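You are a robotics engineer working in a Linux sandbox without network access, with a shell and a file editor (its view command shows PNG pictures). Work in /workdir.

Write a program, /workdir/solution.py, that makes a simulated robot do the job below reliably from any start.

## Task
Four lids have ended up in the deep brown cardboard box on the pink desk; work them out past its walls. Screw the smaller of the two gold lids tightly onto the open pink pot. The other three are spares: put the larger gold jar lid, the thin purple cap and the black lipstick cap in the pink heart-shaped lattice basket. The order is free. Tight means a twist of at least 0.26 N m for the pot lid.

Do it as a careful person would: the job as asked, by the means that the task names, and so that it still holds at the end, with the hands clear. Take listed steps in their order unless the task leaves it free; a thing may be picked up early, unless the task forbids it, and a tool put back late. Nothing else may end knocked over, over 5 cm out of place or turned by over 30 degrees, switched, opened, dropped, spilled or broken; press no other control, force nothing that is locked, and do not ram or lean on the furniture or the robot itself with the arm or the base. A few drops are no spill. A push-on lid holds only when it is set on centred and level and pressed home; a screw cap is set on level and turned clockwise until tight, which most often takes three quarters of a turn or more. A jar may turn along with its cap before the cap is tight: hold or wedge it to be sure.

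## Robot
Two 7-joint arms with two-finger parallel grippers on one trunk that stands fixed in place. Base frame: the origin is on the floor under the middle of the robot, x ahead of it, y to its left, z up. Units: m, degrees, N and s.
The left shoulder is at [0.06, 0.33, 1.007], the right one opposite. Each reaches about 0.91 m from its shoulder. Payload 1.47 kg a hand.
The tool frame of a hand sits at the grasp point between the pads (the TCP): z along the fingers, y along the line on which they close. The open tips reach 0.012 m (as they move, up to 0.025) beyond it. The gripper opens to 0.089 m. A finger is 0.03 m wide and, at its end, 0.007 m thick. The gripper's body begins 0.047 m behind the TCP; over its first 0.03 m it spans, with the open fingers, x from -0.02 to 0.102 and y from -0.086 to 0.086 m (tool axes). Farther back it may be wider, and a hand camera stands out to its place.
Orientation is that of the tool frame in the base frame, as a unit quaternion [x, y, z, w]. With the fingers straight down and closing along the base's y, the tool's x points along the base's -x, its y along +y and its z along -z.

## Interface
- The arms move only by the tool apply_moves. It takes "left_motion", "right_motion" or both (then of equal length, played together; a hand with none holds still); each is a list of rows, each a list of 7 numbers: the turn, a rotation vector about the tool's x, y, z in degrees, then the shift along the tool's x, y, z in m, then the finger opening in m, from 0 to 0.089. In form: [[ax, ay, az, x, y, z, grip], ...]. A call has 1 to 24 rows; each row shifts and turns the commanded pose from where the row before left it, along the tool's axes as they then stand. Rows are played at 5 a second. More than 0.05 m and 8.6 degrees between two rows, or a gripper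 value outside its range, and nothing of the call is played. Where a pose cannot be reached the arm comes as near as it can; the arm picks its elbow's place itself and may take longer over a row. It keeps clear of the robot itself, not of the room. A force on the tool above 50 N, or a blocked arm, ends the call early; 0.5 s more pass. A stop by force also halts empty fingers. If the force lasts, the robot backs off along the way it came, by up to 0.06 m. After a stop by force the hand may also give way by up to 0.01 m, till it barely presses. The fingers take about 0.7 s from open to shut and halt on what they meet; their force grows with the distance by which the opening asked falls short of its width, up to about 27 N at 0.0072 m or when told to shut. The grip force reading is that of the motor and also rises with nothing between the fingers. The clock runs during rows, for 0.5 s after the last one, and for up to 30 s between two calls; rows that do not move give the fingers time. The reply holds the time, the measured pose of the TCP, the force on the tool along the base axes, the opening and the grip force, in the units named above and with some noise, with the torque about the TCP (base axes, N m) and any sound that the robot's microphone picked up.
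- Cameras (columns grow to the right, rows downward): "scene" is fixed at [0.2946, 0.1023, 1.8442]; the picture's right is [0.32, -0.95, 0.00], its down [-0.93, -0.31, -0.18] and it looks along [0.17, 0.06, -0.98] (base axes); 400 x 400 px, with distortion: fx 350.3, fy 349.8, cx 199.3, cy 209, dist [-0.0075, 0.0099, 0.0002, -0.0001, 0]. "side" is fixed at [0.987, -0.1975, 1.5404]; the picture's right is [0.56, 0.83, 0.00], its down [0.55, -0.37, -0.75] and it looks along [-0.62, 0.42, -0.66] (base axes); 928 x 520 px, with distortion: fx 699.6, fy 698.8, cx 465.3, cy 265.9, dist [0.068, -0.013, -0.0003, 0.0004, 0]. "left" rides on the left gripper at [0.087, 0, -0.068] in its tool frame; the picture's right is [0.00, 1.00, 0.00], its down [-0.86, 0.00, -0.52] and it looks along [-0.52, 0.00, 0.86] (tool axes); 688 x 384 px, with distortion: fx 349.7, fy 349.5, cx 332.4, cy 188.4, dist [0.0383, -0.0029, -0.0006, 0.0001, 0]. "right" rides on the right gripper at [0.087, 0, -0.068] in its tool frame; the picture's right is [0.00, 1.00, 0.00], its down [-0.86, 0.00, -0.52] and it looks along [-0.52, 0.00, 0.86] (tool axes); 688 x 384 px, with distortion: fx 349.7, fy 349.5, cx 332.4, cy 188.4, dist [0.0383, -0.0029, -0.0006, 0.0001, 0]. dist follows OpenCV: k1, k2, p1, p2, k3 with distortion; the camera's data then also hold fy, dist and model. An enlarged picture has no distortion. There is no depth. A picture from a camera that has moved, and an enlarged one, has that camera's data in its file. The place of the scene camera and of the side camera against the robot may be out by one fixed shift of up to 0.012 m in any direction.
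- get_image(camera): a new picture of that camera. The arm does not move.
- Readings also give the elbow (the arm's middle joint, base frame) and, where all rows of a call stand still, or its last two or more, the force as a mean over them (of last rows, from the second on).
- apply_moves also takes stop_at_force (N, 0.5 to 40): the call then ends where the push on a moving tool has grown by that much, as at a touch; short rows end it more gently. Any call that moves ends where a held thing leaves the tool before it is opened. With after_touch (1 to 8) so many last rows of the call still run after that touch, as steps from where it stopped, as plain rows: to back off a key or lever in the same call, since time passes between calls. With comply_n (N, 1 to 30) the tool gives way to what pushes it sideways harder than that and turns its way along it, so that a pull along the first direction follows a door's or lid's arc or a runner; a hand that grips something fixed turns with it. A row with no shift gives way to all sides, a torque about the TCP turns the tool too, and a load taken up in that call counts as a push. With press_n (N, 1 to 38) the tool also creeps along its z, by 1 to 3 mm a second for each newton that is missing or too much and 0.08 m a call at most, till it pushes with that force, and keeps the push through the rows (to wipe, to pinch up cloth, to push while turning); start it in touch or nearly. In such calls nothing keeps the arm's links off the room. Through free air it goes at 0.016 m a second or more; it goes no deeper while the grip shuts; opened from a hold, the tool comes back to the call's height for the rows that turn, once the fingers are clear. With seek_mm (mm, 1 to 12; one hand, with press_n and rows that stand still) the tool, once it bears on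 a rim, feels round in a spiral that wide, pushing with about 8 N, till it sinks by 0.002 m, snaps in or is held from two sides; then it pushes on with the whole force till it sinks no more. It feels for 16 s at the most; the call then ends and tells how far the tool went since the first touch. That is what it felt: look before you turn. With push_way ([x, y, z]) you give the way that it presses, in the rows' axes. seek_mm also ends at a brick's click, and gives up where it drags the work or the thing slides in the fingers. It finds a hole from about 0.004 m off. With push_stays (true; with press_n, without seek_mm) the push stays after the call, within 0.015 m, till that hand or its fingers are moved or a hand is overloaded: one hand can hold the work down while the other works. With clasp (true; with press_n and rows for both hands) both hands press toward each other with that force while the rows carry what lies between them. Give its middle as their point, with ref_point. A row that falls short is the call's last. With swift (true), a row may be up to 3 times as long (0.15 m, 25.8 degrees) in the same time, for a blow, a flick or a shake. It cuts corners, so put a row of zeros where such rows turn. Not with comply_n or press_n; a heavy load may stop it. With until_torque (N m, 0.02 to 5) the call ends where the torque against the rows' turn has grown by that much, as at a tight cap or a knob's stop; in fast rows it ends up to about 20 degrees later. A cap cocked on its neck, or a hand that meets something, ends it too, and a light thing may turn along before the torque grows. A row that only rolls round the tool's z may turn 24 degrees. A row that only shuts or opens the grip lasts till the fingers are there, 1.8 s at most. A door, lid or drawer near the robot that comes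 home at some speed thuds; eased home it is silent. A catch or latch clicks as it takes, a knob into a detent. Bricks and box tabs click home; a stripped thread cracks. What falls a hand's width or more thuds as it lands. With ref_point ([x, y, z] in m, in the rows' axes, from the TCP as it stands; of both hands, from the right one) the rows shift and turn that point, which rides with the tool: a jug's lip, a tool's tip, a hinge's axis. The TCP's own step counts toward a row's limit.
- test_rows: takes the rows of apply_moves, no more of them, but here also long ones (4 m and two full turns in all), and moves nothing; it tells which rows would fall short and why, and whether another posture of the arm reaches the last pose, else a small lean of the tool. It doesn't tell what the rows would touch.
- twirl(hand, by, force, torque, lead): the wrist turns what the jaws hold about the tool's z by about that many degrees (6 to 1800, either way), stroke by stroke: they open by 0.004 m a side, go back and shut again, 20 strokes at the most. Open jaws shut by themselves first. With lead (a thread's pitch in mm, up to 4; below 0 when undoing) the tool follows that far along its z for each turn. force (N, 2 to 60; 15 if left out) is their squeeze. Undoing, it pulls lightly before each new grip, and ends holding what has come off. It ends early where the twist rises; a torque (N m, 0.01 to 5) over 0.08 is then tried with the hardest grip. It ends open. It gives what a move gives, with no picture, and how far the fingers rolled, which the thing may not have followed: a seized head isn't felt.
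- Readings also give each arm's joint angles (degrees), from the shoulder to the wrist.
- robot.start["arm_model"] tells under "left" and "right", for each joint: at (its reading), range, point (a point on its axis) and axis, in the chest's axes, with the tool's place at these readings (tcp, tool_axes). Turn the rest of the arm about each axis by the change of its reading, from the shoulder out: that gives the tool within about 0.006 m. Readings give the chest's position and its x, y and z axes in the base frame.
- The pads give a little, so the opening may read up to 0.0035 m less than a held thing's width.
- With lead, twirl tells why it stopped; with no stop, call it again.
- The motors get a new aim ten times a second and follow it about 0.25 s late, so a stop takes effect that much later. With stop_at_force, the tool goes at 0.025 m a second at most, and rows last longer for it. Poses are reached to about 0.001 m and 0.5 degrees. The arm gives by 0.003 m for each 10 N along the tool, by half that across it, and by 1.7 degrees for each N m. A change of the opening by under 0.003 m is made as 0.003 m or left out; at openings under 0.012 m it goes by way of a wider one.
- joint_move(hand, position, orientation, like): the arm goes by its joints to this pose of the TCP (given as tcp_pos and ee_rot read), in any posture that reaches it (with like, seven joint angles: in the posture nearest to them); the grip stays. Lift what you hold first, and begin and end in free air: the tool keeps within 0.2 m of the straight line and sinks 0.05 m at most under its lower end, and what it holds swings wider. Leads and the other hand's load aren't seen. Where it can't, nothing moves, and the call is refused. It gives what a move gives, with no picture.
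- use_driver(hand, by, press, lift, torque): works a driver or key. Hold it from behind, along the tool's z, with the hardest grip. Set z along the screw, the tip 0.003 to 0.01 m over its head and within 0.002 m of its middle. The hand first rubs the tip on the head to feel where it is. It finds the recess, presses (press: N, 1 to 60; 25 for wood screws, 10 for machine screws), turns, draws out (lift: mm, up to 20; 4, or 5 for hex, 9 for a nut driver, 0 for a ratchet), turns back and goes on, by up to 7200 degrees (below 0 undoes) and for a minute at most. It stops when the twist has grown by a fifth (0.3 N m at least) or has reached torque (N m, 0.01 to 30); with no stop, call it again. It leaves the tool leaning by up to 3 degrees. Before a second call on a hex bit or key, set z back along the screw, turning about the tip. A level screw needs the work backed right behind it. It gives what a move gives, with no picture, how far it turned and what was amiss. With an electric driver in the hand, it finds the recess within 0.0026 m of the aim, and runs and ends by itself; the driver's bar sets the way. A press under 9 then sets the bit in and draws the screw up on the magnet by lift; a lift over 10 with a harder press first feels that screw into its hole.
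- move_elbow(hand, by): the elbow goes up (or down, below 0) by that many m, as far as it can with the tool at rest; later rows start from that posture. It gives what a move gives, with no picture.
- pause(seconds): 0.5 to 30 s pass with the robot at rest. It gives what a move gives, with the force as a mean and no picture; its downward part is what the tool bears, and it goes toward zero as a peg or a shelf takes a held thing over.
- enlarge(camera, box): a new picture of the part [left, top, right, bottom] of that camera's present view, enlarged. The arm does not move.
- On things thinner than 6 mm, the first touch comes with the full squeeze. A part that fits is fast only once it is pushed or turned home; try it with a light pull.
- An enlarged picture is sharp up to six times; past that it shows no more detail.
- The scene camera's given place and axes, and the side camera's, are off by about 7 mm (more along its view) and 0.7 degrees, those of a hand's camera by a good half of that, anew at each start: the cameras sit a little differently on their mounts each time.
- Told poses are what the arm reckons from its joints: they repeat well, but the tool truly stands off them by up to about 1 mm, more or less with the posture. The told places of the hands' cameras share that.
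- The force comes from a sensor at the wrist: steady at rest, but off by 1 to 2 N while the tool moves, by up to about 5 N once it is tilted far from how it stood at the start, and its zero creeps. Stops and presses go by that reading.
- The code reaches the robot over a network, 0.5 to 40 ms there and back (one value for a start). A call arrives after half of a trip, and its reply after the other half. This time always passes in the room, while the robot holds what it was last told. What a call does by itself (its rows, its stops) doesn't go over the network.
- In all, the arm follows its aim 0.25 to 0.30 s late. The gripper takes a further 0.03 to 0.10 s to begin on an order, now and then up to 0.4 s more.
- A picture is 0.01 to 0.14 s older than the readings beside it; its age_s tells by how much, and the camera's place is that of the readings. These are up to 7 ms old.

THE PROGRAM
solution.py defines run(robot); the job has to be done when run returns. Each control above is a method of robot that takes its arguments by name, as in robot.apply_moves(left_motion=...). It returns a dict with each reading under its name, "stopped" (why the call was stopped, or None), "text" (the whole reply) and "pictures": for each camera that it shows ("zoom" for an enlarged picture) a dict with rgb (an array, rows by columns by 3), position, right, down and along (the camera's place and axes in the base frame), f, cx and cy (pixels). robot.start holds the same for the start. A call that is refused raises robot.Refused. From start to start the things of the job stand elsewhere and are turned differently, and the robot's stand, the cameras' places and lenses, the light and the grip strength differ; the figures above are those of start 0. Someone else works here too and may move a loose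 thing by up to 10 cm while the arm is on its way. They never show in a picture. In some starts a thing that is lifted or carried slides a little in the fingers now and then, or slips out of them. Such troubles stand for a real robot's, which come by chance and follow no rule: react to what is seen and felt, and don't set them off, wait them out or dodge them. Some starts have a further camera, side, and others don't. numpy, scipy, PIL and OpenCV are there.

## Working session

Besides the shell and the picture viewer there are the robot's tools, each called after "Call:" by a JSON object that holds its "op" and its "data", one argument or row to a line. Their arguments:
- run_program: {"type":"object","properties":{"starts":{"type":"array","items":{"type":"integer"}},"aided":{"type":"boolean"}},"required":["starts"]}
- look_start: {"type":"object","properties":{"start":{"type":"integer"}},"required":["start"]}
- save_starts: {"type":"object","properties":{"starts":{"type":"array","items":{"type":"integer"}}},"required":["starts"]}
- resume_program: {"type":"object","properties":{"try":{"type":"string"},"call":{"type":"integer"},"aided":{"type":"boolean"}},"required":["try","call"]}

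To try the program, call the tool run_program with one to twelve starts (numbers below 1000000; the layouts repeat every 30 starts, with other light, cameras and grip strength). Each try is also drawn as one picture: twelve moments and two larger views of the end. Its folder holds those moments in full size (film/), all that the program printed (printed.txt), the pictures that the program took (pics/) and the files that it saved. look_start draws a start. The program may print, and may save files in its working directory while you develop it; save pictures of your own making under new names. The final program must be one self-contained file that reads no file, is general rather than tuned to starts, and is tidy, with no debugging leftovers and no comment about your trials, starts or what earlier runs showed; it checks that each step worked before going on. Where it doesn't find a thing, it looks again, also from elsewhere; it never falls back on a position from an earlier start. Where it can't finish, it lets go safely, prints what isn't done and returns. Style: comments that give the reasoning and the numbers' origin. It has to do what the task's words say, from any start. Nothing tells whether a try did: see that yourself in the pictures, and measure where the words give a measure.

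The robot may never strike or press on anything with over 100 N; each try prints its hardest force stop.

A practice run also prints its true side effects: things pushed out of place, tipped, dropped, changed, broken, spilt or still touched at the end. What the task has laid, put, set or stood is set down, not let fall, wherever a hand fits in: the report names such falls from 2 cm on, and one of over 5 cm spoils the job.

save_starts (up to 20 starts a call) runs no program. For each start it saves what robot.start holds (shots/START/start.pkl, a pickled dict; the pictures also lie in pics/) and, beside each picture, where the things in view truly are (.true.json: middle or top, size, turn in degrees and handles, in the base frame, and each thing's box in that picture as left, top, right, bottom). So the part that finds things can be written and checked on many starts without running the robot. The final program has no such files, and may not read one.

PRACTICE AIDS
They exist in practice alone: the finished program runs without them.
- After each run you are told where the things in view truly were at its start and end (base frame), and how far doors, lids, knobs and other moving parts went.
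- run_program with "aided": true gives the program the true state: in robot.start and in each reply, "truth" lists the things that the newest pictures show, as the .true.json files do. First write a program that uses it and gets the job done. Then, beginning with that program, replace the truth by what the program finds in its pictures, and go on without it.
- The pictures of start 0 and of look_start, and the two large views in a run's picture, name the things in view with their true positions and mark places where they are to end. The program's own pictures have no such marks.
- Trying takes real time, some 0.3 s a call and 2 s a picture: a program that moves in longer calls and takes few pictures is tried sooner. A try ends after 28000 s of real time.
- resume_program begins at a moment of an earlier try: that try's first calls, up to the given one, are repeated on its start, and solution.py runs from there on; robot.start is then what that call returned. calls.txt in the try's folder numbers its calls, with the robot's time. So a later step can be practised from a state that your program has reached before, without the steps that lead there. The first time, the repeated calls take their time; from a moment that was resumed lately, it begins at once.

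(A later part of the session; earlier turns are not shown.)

```bash
cd /workdir/dev/src; wc -l *; cat 00_head.py 50_desk.py
```

```text
   14 00_head.py
   68 10_geometry.py
  166 15_shapes.py
  175 20_picture.py
  177 25_find.py
  278 30_plan.py
  201 40_arm.py
  251 50_desk.py
  397 60_job.py
 1727 total
"""Take four lids out of a cardboard box: one is screwed onto its pot, three go into a basket."""

import contextlib
import copy
import functools
import itertools
from dataclasses import dataclass

import cv2
import numpy as np
from scipy import ndimage
from scipy.optimize import least_squares
from scipy.spatial.distance import cdist
from scipy.spatial.transform import Rotation
# ---------------------------------------------------------------------------- what is on the desk

SEEN = 0.5          # true outlines score 0.55 to 0.95, chance ones up to 0.45
CLEAR = 0.7         # no wrong pose of the right thing scores this much from above
BASKET_SEEN = 0.3   # its true edges score 0.35 to 0.55, chance ones up to 0.25
STILL_THERE = 0.6   # this share of those scores is enough at the very place where a thing was before
SEAT_DEPTH = 0.007  # the lid drops this far over the pot's neck before the threads meet


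class DeskTop:
    """The desk as the first pictures show it. As an obstacle it stands for the other things on it. Their height
    is a guess, so the hand keeps off them by choice, but never gives up because of them."""

    STEP, CELLS = 0.005, 241

    def __init__(self, pictures, box):
        foot = box.centre - box.length / 2 * Z
        points = level_grid(foot, self.STEP * (self.CELLS // 2), self.STEP)
        self.origin, self.top = points[0], foot[2] + 0.035
        pictures = [picture.split(np.vstack([box.rim(), box.rim() - box.length * Z]))[1] for picture in pictures]
        bare = coloured(pictures, "desk", points, 0.08) | (box.inset(points) > -0.02)
        parts, _ = ndimage.label(ndimage.binary_closing(bare.reshape(self.CELLS, -1), np.ones((3, 3))))  # over its trim line
        bare = parts == parts[self.CELLS // 2, self.CELLS // 2]
        self.extent = cv2.fillConvexPoly(np.zeros(bare.shape), cv2.convexHull(cv2.findNonZero(bare.astype(np.uint8))), 1)
        self.distances = (ndimage.distance_transform_edt(bare) - ndimage.distance_transform_edt(~bare)) * self.STEP

    def lookup(self, table, points):
        cells = (points - self.origin)[..., 1::-1].reshape(-1, 2) / self.STEP
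        return ndimage.map_coordinates(table, cells.T, order=1).reshape(points.shape[:-1])

    def bears(self, points):
        return self.lookup(self.extent, points) > 0.5

    def free(self, points):
        """The level distance from the nearest edge or other thing; below zero on one."""
        return self.lookup(self.distances, points)

    def gap(self, points):
        gap = outside(self.free(points), points[..., 2] - self.top)
        return np.maximum(gap, 0.03 * gap)


class Desk:
    """Where things are, kept up to date from the hands' cameras."""

    def __init__(self, robot):
        self.robot, self.readings = robot, dict(robot.start)
        self.arms = [Arm(robot, self.readings, name) for name in ("left", "right")]
        self.box, self.basket = Box(), Basket()
        self.pot = Cylinder("pot", "white", 0.060, 0.044, coloured_width=0.047)
        self.pot_lid = Cylinder("pot lid", "gold", 0.061, 0.014)
        self.jar_lid = Cylinder("jar lid", "gold", 0.082, 0.014)
        self.caps = [Cylinder("purple cap", "purple", 0.016, 0.059), Cylinder("lipstick cap", "black", 0.022, 0.042)]
        self.things = [self.box, self.basket, self.pot, self.pot_lid, self.jar_lid, *self.caps]
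        self.top = self.level = None  # the desk top's map and its z
        self.lid_on_pot = False

    @property
    def clear_height(self):
        """A TCP height from which fingers and load pass over all that stands on the desk."""
        return self.level + 0.23

    def other(self, arm):
        return self.arms[arm is self.arms[0]]

    def nearest(self, point):
        return min(self.arms, key=lambda arm: apart(arm.shoulder, point))

    @property
    def basket_arm(self):
        return self.arms[0] if self.basket.centre is None else self.nearest(self.basket.centre)

    def known(self, *but):
        return [thing for thing in self.things if thing.axes is not None and thing not in but]

    def in_basket(self, points):
        return self.basket.axes is not None and self.basket.inset(points) > 0

    def round(self, thing):
        """What is in the way of a hand at this thing."""
        on_bare_desk = self.box.inset(thing.centre) < 0 < self.top.free(thing.centre)
        others = [Walls(other, thing.centre) if isinstance(other, Container) else other for other in self.known(thing)]
        return others + [self.top] * bool(on_bare_desk)

    def felt(self, thing, height):
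        """A touch a little off the expected height corrects the desk's level; further up, the thing lies on something."""
        on_floor = height < 0.005
        self.level += height * on_floor
        for moved in self.known() if on_floor else [thing]:
            moved.centre = moved.centre + height * Z

    def bare_place(self):
        """The middle of a patch of plain desk that both arms can reach."""
        points = level_grid(at_height(self.box.centre, self.level), 0.3, 0.005)
        free = [-thing.inset(points) if isinstance(thing, Container) else thing.gap(points) for thing in self.known()]
        free = np.minimum(np.min(np.array(free) - 0.02, axis=0), self.top.free(points)).clip(max=0.07)
        return points[np.argmax(free - sum(arm.stretch(points + 0.03 * Z, FINGERS_DOWN) for arm in self.arms) / 2)]

    def places(self, thing, middle, reach):
        """Points round `middle` on whatever would bear the thing there."""
        points = level_grid(at_height(middle, self.level), reach, 0.004)
        for base in self.known(thing):
            if isinstance(base, Container):
                points[base.inset(points) > 0, 2] += base.FLOOR
            elif base is self.pot or base.flat and base.radius > thing.radius and thing is not self.pot:
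                points[apart(points, base.centre) < base.radius, 2] = base.top - SEAT_DEPTH * (base is self.pot)
        if thing is self.pot_lid and self.lid_on_pot:  # the two may have been moved together
            return np.vstack([points, points[points[:, 2] == self.level] + (self.pot.length - SEAT_DEPTH) * Z])
        return points

    def settle(self, thing, axes):
        """Note where a thing that was let go comes to rest: on its end or its side, on what lies under it."""
        upright = thing.flat or abs(axes[2, 2]) > 0.7
        rise = thing.length / 2 if upright else thing.radius
        put(thing, np.r_[self.places(thing, thing.centre, 0)[-1] + rise * Z, bearing(axes[:, 2]), 90 * (not upright)])

    def spot(self, picture, thing, middle, reach):
        """The best pose of a lid, a cap or the pot, and its score. What is in the box only shows through its top."""
        through, rest = picture.split(self.box.rim())
        pose, score = None, 0.0
        if thing.axes is not None:
            pose, score = spot_again([through if self.box.inset(thing.centre) > 0 else rest], thing)
            if score > CLEAR:
                return pose, score
            if score > SEEN * STILL_THERE:
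                middle, reach = thing.centre, 0.04
        places = self.places(thing, middle, reach)
        fresh = spot_cylinder([through], thing, places[self.box.inset(places) > 0])
        if fresh[1] <= SEEN:
            fresh = self.spot_outside(rest, thing, places[(self.box.inset(places) < 0) & self.top.bears(places)])
        return fresh if fresh[1] > max(SEEN, score + 0.05) else (pose, score)

    def spot_outside(self, picture, thing, places):
        """Other things on the desk have gold and black patches too, so outside the basket those colours have to
        score more. The black cap also has to be seen from steeply above, on what was bare desk."""
        if thing.colour == "black":
            steep = apart(places, picture.place) < 0.6 * (picture.place[2] - self.level)
            places = places[self.in_basket(places) | steep & (self.top.free(places) > 0.004)]
        pose, score = spot_cylinder([picture], thing, places)
        stowed = pose is not None and thing is not self.pot_lid and self.in_basket(pose[:3])
        return (pose, score) if stowed or score > {"black": CLEAR, "gold": 0.6}.get(thing.colour, SEEN) else (None, 0.0)

    def see(self, picture, thing, middle, reach):
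        """Look for a thing within `reach` of a point, and note its place if it shows."""
        if thing is self.basket:
            needed, (pose, score) = BASKET_SEEN, spot_basket([picture], thing, at_height(middle, self.level), reach)
        elif thing is self.box:
            middles = level_grid(at_height(middle, self.level + thing.length / 2), reach, 0.015)
            needed, (pose, score) = CLEAR, spot_box([picture], thing, middles, [0.008, 0.008, 0, 4, 0], 0.0002)
        else:
            needed, (pose, score) = SEEN, self.spot(picture, thing, middle, reach)
        if score <= needed:  # if it is partly hidden, the older place is the better one
            return score > needed * STILL_THERE and thing.axes is not None and apart(pose, thing.centre) < 0.007
        put(thing, pose)
        if thing is self.pot_lid:
            self.lid_on_pot = pose[2] > self.level + self.pot.length - SEAT_DEPTH
            if self.lid_on_pot:
                put(self.pot, np.r_[pose[:2], self.level + self.pot.length / 2, 0, 0])
        return True

    def view(self, arm, target, distance=0.28, **angles):
        self.other(arm).park()
        return arm.view(at_height(target, self.level + 0.045), distance, self.clear_height, **angles)

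    def survey(self):
        """Find the box, measure each hand camera's errors over it, and take a first look at everything."""
        pictures = [Picture(data) for data in self.robot.start["pictures"].values()]
        box_pose = self.find_box(pictures)
        put(self.box, box_pose)
        self.level = box_pose[2] - self.box.length / 2
        views = self.calibrate([self.look_round(arm) for arm in self.arms])
        box_pose, _ = climb(functools.partial(outline_score, views, self.box), box_pose, [0.008, 0.008, 0.008, 4, 0])
        put(self.box, box_pose)
        self.level = box_pose[2] - self.box.length / 2
        self.top = DeskTop(views, self.box)
        for thing in (self.jar_lid, self.pot_lid, *self.caps, self.pot):
            reach = 0.4 if thing is self.pot else 0.12
            pose, score = best_of([self.spot(picture, thing, self.box.centre, reach) for picture in views])
            if score > SEEN:
                put(thing, pose)

    def find_box(self, pictures):
        """Anywhere in front of the robot, at any usual table height; the arms may be hiding it at first."""
        middles = np.vstack([level_grid(np.array([0.6, 0, z]), 0.6, 0.025) for z in np.arange(0.66, 1.0, 0.04)])
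        ring = 0.2 * heading(np.arange(0, 360, 30)) - self.box.length / 2 * Z  # much of it is the pink desk
        for _ in range(3):
            brown = middles[coloured(pictures, "brown", middles, 0.2)]
            on_desk = brown[coloured(pictures, "pink", brown[:, None] + ring, 0.1).mean(1) > 0.3]
            pose, score = spot_box(pictures, self.box, on_desk, [0.016, 0.016, 0.016, 8, 0], 0.004)
            if score > 0.28:
                return pose
            for arm in self.arms:
                arm.park()
            pictures = [Picture(self.robot.get_image(camera=name)["pictures"][name]) for name in self.robot.start["pictures"]]
        raise Setback("no camera shows the box")

    def look_round(self, arm):
        """Views of one patch from many sides fix most of the mount's error, views of other patches the rest."""
        aside = 0.1 * np.sign(arm.shoulder[1]) * Y
        patch = self.box.centre + aside
        views = [self.view(arm, self.box.centre)]
        views += [self.view(arm, patch, 0.34, side=side, slant=slant)
                  for side, slant in ((-70, -15), (-70, 25), (0, 0), (70, 25), (70, -15))]
        views = [picture for picture in views + [self.view(arm, patch + aside - 0.1 * X, 0.3)] if picture]
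        if len(views) < 4:
            raise Setback(f"the {arm.name} camera cannot be brought over the desk")
        return views

    def calibrate(self, views):
        """Note each hand camera's errors from its views, and give all the views corrected."""
        for arm, own, mount in zip(self.arms, views, mounting_errors(views, at_height(self.box.centre, self.level))):
            arm.mount, arm.cast = mount, np.median([picture.cast for picture in own], axis=0)
            for picture in own:
                picture.correct(mount).cast = arm.cast
        return sum(views, [])

    def look_for(self, arm, thing, looks):
        """Try (arm, place, distance, side, slant) looks until the thing shows; note its neighbours' places too."""
        for looker, place, distance, side, slant in looks:
            picture = self.view(looker, place, distance, side=side, slant=slant)
            if picture is None:
                continue
            if thing is not self.box and apart(self.box.centre, place) < 0.16:
                self.see(picture, self.box, self.box.centre, 0.12)
            if not self.see(picture, thing, place, 0.3):
                continue
            if distance > 0.3 or apart(thing.centre, place) > 0.05:  # only believed if it also shows from right above
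                place, thing.axes = thing.centre, None
                picture = self.view(arm, place) or self.view(self.other(arm), place) or picture
                if not self.see(picture, thing, place, 0.04):
                    continue
            for other in self.known(thing, self.box):
                if apart(other.centre, place) < 0.16 and not (other is self.pot and self.lid_on_pot):
                    self.see(picture, other, other.centre, 0.12)
            return True
        return False

    def revisit(self, arm, thing):
        """Look at a thing's last place from above; glare or a wall may hide it, so then from two other sides."""
        return self.look_for(arm, thing, [(arm, thing.centre, 0.28, side, slant) for side, slant in ((0, 0), (70, 20), (-70, 20))])

    def locate(self, arm, thing):
        """Look at a thing, and search the desk for it if it is gone."""
        if thing.centre is not None and self.revisit(arm, thing):
            return
        thing.axes = None
        places = [] if thing is self.basket else [base.centre for base in self.known() if isinstance(base, Container)]
        places += [self.box.centre + [x, y, 0] for y in (0.25, 0, -0.2) for x in (0.12, -0.12)]
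        if not self.look_for(arm, thing, [(self.nearest(place), place, 0.36, side, slant)
                                          for place in places for side, slant in ((0, 0), (60, 20))]):
            raise Impasse(f"the {thing.name} is not to be seen on the desk")
```

```bash
cd /workdir/dev/src; cat 60_job.py
```

```text
# ---------------------------------------------------------------------------- the job

TRIES = 4           # at a step in one round; a step that fails is tried again after the others
ROUNDS = 2
ENOUGH_ROOM = 0.006
RAISED = 0.025      # a thing may lie this high on top of another
GRIP_HEIGHT = 0.0145  # of the TCP over the pot lid's middle: the pads cover its side and stay off the pot
POT_WEIGHT = 0.8    # N: half of what the pot weighs, and four times the reading's noise at rest
SNUG = 0.15         # N m: five times the torque reading's noise
TIGHT = 0.26
TWIST_ERROR = 0.04  # N m by which the reading can be off
TWIST_AIM = TIGHT + 3 * TWIST_ERROR


class Job:
    def __init__(self, robot):
        self.desk = Desk(robot)
        self.turned = 0.0  # degrees by which the lid has been screwed on
        self.twisted = 0.0  # N m with which the last stroke ended
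        self.box_place = None  # where the box stood at first

    @property
    def tight(self):
        return self.twisted > TIGHT + TWIST_ERROR

    def begin(self):
        self.desk.survey()
        self.box_place = self.desk.box.centre

    def go(self, arm, pos, rot, then=None):
        box, height = self.desk.box, self.desk.clear_height
        if arm.hold and box.inset(arm.pos) > 0:  # just over the walls: a load that slips has less far to fall
            height = box.top + 0.02 + np.linalg.norm(arm.hold.shape(), axis=1).max()
        if not arm.travel(pos, rot, height, [] if then is None else [(then, rot)]):
            arm.failed.append((pos if then is None else then, rot))
            raise Setback(f"the {arm.name} arm cannot take up the planned pose")

    def hover(self, arm, thing, planner):
        """Stop above the planned pose for a last look; plan anew as long as something turns out to have moved."""
        desk, confirmed = self.desk, False
        for _ in range(4):
            plan, before = planner(), (thing.centre, thing.axes)
            if plan.room < -0.002:
                raise Setback(f"the hand has no room at the {thing.name}")
            # Taller things stand further from the box.
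            height = desk.clear_height if desk.box.inset(thing.centre) < -0.13 else max(desk.level + 0.14, plan.pos[2] + 0.06)
            self.go(arm, arm.above(plan.pos, plan.rot, height), plan.rot, then=plan.pos)
            if desk.see(arm.look(), thing, thing.centre, 0.12) and np.linalg.norm(thing.centre - before[0]) < 0.006:
                plan.pos = plan.pos + at_height(thing.centre - before[0], 0)
                return plan
            if confirmed:  # it shows from above, but a wall or a finger hides it from here
                thing.centre, thing.axes = before
                return plan
            desk.locate(arm, thing)
            confirmed = np.linalg.norm(thing.centre - before[0]) < 0.004
        raise Setback(f"the {thing.name} is not where it was seen")

    def feel_down(self, arm, pos, rot, depth):
        """Lower the hand gently to `depth` under a pose. Gives the height over the pose at which it touched."""
        touched = arm.glide(pos + 0.012 * Z, rot, stop_at_force=TOUCH)
        if touched or arm.glide(pos - depth * Z, rot, step=0.002, stop_at_force=TOUCH):
            return arm.pos[2] - pos[2]
        return None

    def slide(self, arm, thing, leans):
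        """Draw a thing away from the walls with the shut fingertips on its top. That also tells which way up a lid lies."""
        desk = self.desk
        if apart(desk.box.centre, self.box_place) > 0.03:
            raise Impasse("the box goes along with what is drawn over its floor")

        def planner():
            way = plan_grasp(arm, thing, desk.round(thing), leans, SLACK).way
            return (plan_slide if thing.flat else plan_roll)(arm, thing, way, desk.round(thing))

        plan = self.hover(arm, thing, planner)
        arm.set_grip(0.0)
        height = self.feel_down(arm, plan.pos, plan.rot, 0.006 + thing.length * thing.flat)
        # An early touch may be a wall, which must not be dragged, unless the hand had room to spare.
        if height is None or height > (RAISED if plan.room > ENOUGH_ROOM else 0.006):
            arm.failed.append((plan.pos, plan.rot))
            raise Setback(f"the fingertips did not come down on the {thing.name}")
        if thing.flat:
            thing.upturned = height < -thing.length / 2
            if not thing.upturned:
                desk.felt(thing, height)
        press = {"press_n": 6 if thing.flat else 3, "push_way": (-plan.rot[2]).tolist()}
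        arm.play(arm.still(3), **press)
        arm.glide(arm.pos + plan.way, step=0.005, **press)
        thing.centre = thing.centre + at_height(plan.way, 0) * (SLIDE_SHARE if thing.flat else 0.5)
        self.withdraw(arm)

    def withdraw(self, arm):
        if arm.pos[2] < self.desk.level + 0.13:
            arm.glide(at_height(arm.pos, self.desk.level + 0.14))
        if arm.hold is None and arm.grip < FULL_OPENING:
            arm.set_grip(FULL_OPENING)

    def pick(self, arm, thing, leans):
        desk = self.desk

        def planner(slack=0.0):
            return plan_grasp(arm, thing, desk.round(thing), leans, slack)

        for _ in range(6):
            gap = planner().room
            unfelt = thing is desk.pot_lid and thing.upturned is None
            if not unfelt and (gap > ENOUGH_ROOM or not thing.low or planner(SLACK).room < gap + 0.002):
                break
            self.slide(arm, thing, leans)
            desk.locate(arm, thing)
        plan = self.hover(arm, thing, planner)
        arm.set_grip(opening_for(plan.width))
        try:
            if thing.low:
                # Touching the floor shows that both fingers are beside the thing. They grow as they shut.
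                rise = FLOOR_GAP + (linkage(plan.width)[1] - linkage(arm.grip)[1]) * -plan.rot[2, 2]
                height = self.feel_down(arm, plan.pos - rise * Z, plan.rot, 0.006)
                if height is None or height > RAISED:
                    raise Setback(f"the fingers did not get down beside the {thing.name}")
                desk.felt(thing, height)
                arm.glide(plan.pos + height * Z, plan.rot)
            elif self.feel_down(arm, plan.pos, plan.rot, 0) is not None:
                raise Setback(f"the fingers did not get down beside the {thing.name}")
            self.take(arm, thing, plan.width)
        except Setback:
            arm.failed.append((plan.pos, plan.rot))
            thing.axes = None
            raise
        self.withdraw(arm)

    def take(self, arm, thing, width):
        arm.set_grip(0.0)
        axes, thing.axes = thing.axes, None
        if not arm.grips(width):
            arm.set_grip(opening_for(width))
            raise Setback(f"the fingers missed the {thing.name}")
        offset = (thing.centre - arm.pos) @ arm.rot * [1, 0, 1]  # the pads centre it between them
        arm.hold = Hold(thing, offset, arm.rot.T @ axes, width, (arm.pos, arm.rot))

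    def let_go(self, arm):
        hold = arm.hold
        arm.set_grip(release_opening(hold.width))
        self.desk.settle(hold.thing, arm.rot @ hold.axes)
        self.withdraw(arm)

    def set_aside(self, arm):
        """Set the held thing down on the desk where both arms can reach it."""
        plan = plan_setting_down(arm, self.desk.bare_place(), self.desk.known())
        arm.hold.origin = (plan.pos, plan.rot)
        self.put_back(arm)

    def stow(self, thing):
        """Done once a picture shows the thing in the basket."""
        desk, basket = self.desk, self.desk.basket
        if basket.axes is None:
            desk.locate(desk.basket_arm, basket)
        arm = desk.basket_arm
        desk.locate(arm if thing.centre is None or arm.reaches(thing.centre) else desk.nearest(thing.centre), thing)
        if desk.in_basket(thing.centre):
            return
        if not arm.reaches(thing.centre) and desk.other(arm).reaches(thing.centre):
            self.pick(desk.other(arm), thing, (0, 0, 35) if thing.flat else (-30, 0, 35))
            self.set_aside(desk.other(arm))
            desk.locate(arm, thing)
        # To reach a far basket the hand leans back. It takes a cap with that much lean, to set it down upright;
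        # the lid has to hang steeper then, since the leaning hand takes up more of the basket's width.
        back = np.degrees(arm.stretch(basket.centre + 0.08 * Z, FINGERS_DOWN) / arm.wrist_back)
        self.pick(arm, thing, np.array([-2, 0, 8]) + LID_TILT + 0.6 * back if thing.flat else (-30, -back, 35))
        # It may stop a little early, having slid down in the fingers; much earlier, something is in the way.
        for allowed in (0.018, 0.018, 0.04):
            plan = self.hover(arm, basket, lambda: plan_stowing(arm, basket, desk.known(basket)))
            arm.glide(at_height(plan.pos, desk.level + 0.21), plan.rot)
            self.feel_down(arm, plan.pos, plan.rot, 0.015)
            if arm.pos[2] < plan.pos[2] + allowed:
                break
            arm.failed.append((plan.pos, plan.rot))
        else:
            raise Setback(f"the {thing.name} did not go down into the basket")
        self.let_go(arm)
        # Let go between the walls, it can only be in the basket, even if the lattice hides it.
        if desk.revisit(arm, thing) and not desk.in_basket(thing.centre):
            raise Setback(f"the {thing.name} is not in the basket")

    def turn_over(self, giver):
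        """Pass the held lid to the other hand, which comes from the opposite side with its fingers crosswise.
        That is done over the box, which would catch it."""
        desk, hold, taker = self.desk, giver.hold, self.desk.other(giver)
        place = at_height(desk.box.centre, desk.clear_height)
        giving, taking = (hand_rotation(90 * np.sign(arm.shoulder[1]), 90) @ turn(Z, 45) for arm in (giver, taker))
        pos = place - taking @ (hold.offset * Z)
        self.go(giver, place - giving @ hold.offset, giving)
        try:
            taker.set_grip(opening_for(hold.width))
            self.go(taker, pos - 0.06 * taking[:, 2], taking, then=pos)
            if taker.glide(pos, taking, stop_at_force=TOUCH):
                raise Setback("the other hand did not get round the lid")
            giver.check_hold()
            hold.thing.axes = giving @ hold.axes
            self.take(taker, hold.thing, hold.width)
            taker.hold.origin, hold.thing.upturned = hold.origin, False
        finally:
            free = giver if taker.hold else taker
            free.set_grip(FULL_OPENING)
            free.glide(free.pos - 0.08 * free.rot[:, 2])
            free.park()

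    def seat_lid(self, arm):
        """Set the held lid over the neck. It has 2 mm of play there; further off, one side of it stops on the
        rim, and the wrist's torque tells which side and so which way it has to go."""
        desk, pot, lid = self.desk, self.desk.pot, self.desk.pot_lid
        plan = self.hover(arm, pot, lambda: plan_stroke(arm, lid, at_height(pot.centre, pot.top + GRIP_HEIGHT), desk.known(pot)))
        pos = at_height(pot.centre, pot.top - SEAT_DEPTH + lid.length / 2) - plan.rot @ arm.hold.offset
        arm.glide(pos + 0.022 * Z, plan.rot)
        free_force, free_torque = arm.read("wrist_force"), arm.read("wrist_torque")
        for _ in range(8):
            if not arm.glide(pos - 0.006 * Z, plan.rot, step=0.003, stop_at_force=TOUCH):
                raise Setback("the lid did not meet the pot")
            arm.play(arm.still(4), press_n=4)
            low = arm.pos
            contact = np.cross(arm.read("wrist_force") - free_force, arm.read("wrist_torque") - free_torque)
            if low[2] > pos[2] + SEAT_DEPTH / 2:
                # A lid that has slid down in the fingers stops early too, but it lifts the pot with it.
                arm.glide(low + 0.007 * Z, plan.rot)
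                if arm.read("wrist_force")[2] > free_force[2] - POT_WEIGHT:
                    pos = pos + 0.002 * heading(bearing(contact))
                    arm.glide(at_height(pos, arm.pos[2]), plan.rot)
                    continue
                arm.glide(low, plan.rot)
            arm.set_grip(release_opening(lid.width))
            lid.centre, lid.axes = at_height(lid.centre, pot.top), np.eye(3)
            pot.centre, desk.lid_on_pot = at_height(lid.centre, pot.centre[2]), True
            self.turned = self.twisted = 0.0
            return
        lid.upturned = None
        raise Setback("the lid did not drop over the neck")

    def grip_lid(self, arm, plan):
        """Take hold of the lid on the standing pot."""
        lid = self.desk.pot_lid
        arm.set_grip(opening_for(lid.width))
        if self.feel_down(arm, plan.pos, plan.rot, 0) is not None:
            raise Setback("the fingers did not get down beside the pot lid")
        self.take(arm, lid, lid.width)

    def run_down(self, arm):
        """One long stroke on the desk. Pressed down with 8 N the pot stays put against the thread's drag of
        0.04 N m; the stroke ends before the lid is snug, at about 240 degrees."""
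        desk, pot, lid = self.desk, self.desk.pot, self.desk.pot_lid

        def planner():
            return plan_stroke(arm, lid, at_height(lid.centre, pot.top + GRIP_HEIGHT), desk.known(pot, lid))

        plan = planner() if arm.grip < FULL_OPENING else self.hover(arm, lid, planner)
        self.grip_lid(arm, plan)
        start = arm.read("joint angles")[6]
        arm.play(arm.still(2) + [[0, 0, 10, 0, 0, 0, 0]] * min(max(plan.way // 10, 2), 20) + arm.still(1), press_n=8, until_torque=SNUG)
        self.turned += max(abs(arm.read("joint angles")[6] - start), 1)
        self.let_go(arm)

    def tighten(self):
        """The desk cannot hold the pot against the last twist, so the other hand does."""
        desk, pot, lid = self.desk, self.desk.pot, self.desk.pot_lid
        # The holder's elbow goes low and wide, so by choice it is the arm on the side without the basket.
        turner = desk.basket_arm
        if not turner.reaches(pot.centre + 0.12 * Z):
            turner = desk.other(turner)
        holder = desk.other(turner)
        holder.park()
        plan = self.hover(turner, lid, lambda: plan_tightening(turner, holder, pot, at_height(lid.centre, pot.top + GRIP_HEIGHT), desk.known(pot, lid)))
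        lifted, holding = plan.way
        out = -holding.rot[:, 2]
        free = turner.read("wrist_force")[2]
        self.grip_lid(turner, plan)
        holder.set_grip(opening_for(pot.width))
        self.go(holder, holding.pos + 0.15 * out, holding.rot, then=holding.pos + 0.12 * out)
        holder.raise_elbow()
        turner.glide(plan.pos + 0.012 * Z, plan.rot)
        if turner.read("wrist_force")[2] > free - POT_WEIGHT:
            holder.park()
            self.turned, desk.lid_on_pot, lid.upturned = 0.0, False, None
            self.set_aside(turner)
            raise Setback("the thread has not taken")
        turner.glide(plan.pos + LIFT * Z, plan.rot)
        turner.glide(lifted.pos, lifted.rot)
        try:
            holder.glide(holding.pos + 0.04 * out, holding.rot)
            if holder.glide(holding.pos, holding.rot, stop_at_force=TOUCH + 1):
                raise Setback("the holding hand did not get round the pot")
            holder.set_grip(0.0)
            if not holder.grips(pot.width):
                raise Setback("the holding hand missed the pot")
            self.twist(turner, lifted)
        finally:
            holder.set_grip(opening_for(pot.width))
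            holder.glide(holding.pos + 0.12 * out, holding.rot)
        self.put_back(turner)
        holder.park()
        if not self.tight:
            raise Setback(f"the twist only reached {self.twisted:.2f} N m")

    def regrip(self, arm, start):
        """Open, go back to the start of the stroke and shut. Gives the wrist's torque with open fingers."""
        hold = arm.hold
        arm.set_grip(release_opening(hold.width))
        arm.glide(start.pos, start.rot)
        rest = arm.read("wrist_torque")
        arm.set_grip(0.0)
        arm.hold = hold
        arm.check_hold()
        return rest

    def twist(self, arm, start):
        """Turn the lid stroke by stroke until it is snug, then in small steps."""
        rest, twist = self.regrip(arm, start), 0.0
        for _ in range(10):
            if twist < SNUG:
                arm.play([[0, 0, 4, 0, 0, 0, 0]] * int(TWIST_RANGE / 4), until_torque=SNUG)
            while spin_between(start.rot, arm.rot) < TWIST_RANGE - 2 and twist < TWIST_AIM:
                arm.play([[0, 0, 3, 0, 0, 0, 0]] + arm.still(2))
                twist = (rest - arm.read("wrist_torque")) @ start.rot[:, 2]
            self.turned += spin_between(start.rot, arm.rot)
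            self.twisted = twist
            rest = self.regrip(arm, start)
            if twist > TWIST_AIM:
                break

    def close_pot(self):
        desk = self.desk
        arm = desk.other(desk.basket_arm)
        desk.locate(arm, desk.pot_lid)
        if not arm.reaches(desk.pot_lid.centre):
            arm = desk.nearest(desk.pot_lid.centre)
        if not desk.lid_on_pot:
            self.pick(arm, desk.pot_lid, (0, 0, 0))
            if desk.pot_lid.upturned:
                self.turn_over(arm)
                arm = desk.other(arm)
            if desk.pot.axes is None:
                desk.locate(arm, desk.pot)
            self.seat_lid(arm)
        if not self.turned:
            self.run_down(arm)
        if not self.tight:
            self.tighten()
            desk.locate(arm, desk.pot_lid)
        if not desk.lid_on_pot:
            raise Setback("the lid is not on the pot")

    def put_back(self, arm):
        pos, rot = arm.hold.origin
        if apart(arm.pos, pos) < 0.06:
            arm.glide(at_height(pos, max(arm.pos[2], pos[2] + LIFT)), rot)
        else:
            self.go(arm, at_height(pos, self.desk.level + 0.14), rot)
        self.feel_down(arm, pos, rot, 0.01)
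        self.let_go(arm)

    def make_safe(self):
        """Set down what is held, if possible where it was taken from, and lift the hands."""
        troubles = (Setback, self.desk.robot.Refused)
        for arm in self.desk.arms:
            with contextlib.suppress(*troubles):
                if arm.hold:
                    self.put_back(arm)
            with contextlib.suppress(*troubles):
                if arm.hold:
                    arm.glide(at_height(arm.pos, self.desk.level), stop_at_force=TOUCH)
                    self.let_go(arm)
            with contextlib.suppress(*troubles):
                self.withdraw(arm)

    def attempt(self, what, step):
        for _ in range(TRIES):
            try:
                step()
                return True
            except Exception as trouble:  # whatever it was, the hands are made safe and the rest of the job goes on
                print(f"{what}: {trouble}")
                self.make_safe()
                if isinstance(trouble, Impasse):
                    break
        return False


def run(robot):
    job = Job(robot)
    desk = job.desk
    # The jar lid goes first, to lie flat in the basket; the purple cap's shaded side could pass for the black cap.
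    steps = {f"put the {thing.name} in the basket": functools.partial(job.stow, thing) for thing in (desk.jar_lid, *desk.caps)}
    steps["screw the lid onto the pot"] = job.close_pot
    if job.attempt("survey the desk", job.begin):
        for _ in range(ROUNDS):
            steps = {what: step for what, step in steps.items() if not job.attempt(what, step)}
    for arm in desk.arms:
        job.attempt(f"move the {arm.name} hand clear", arm.park)
    for what in steps:
        print(f"NOT DONE: {what}")
```

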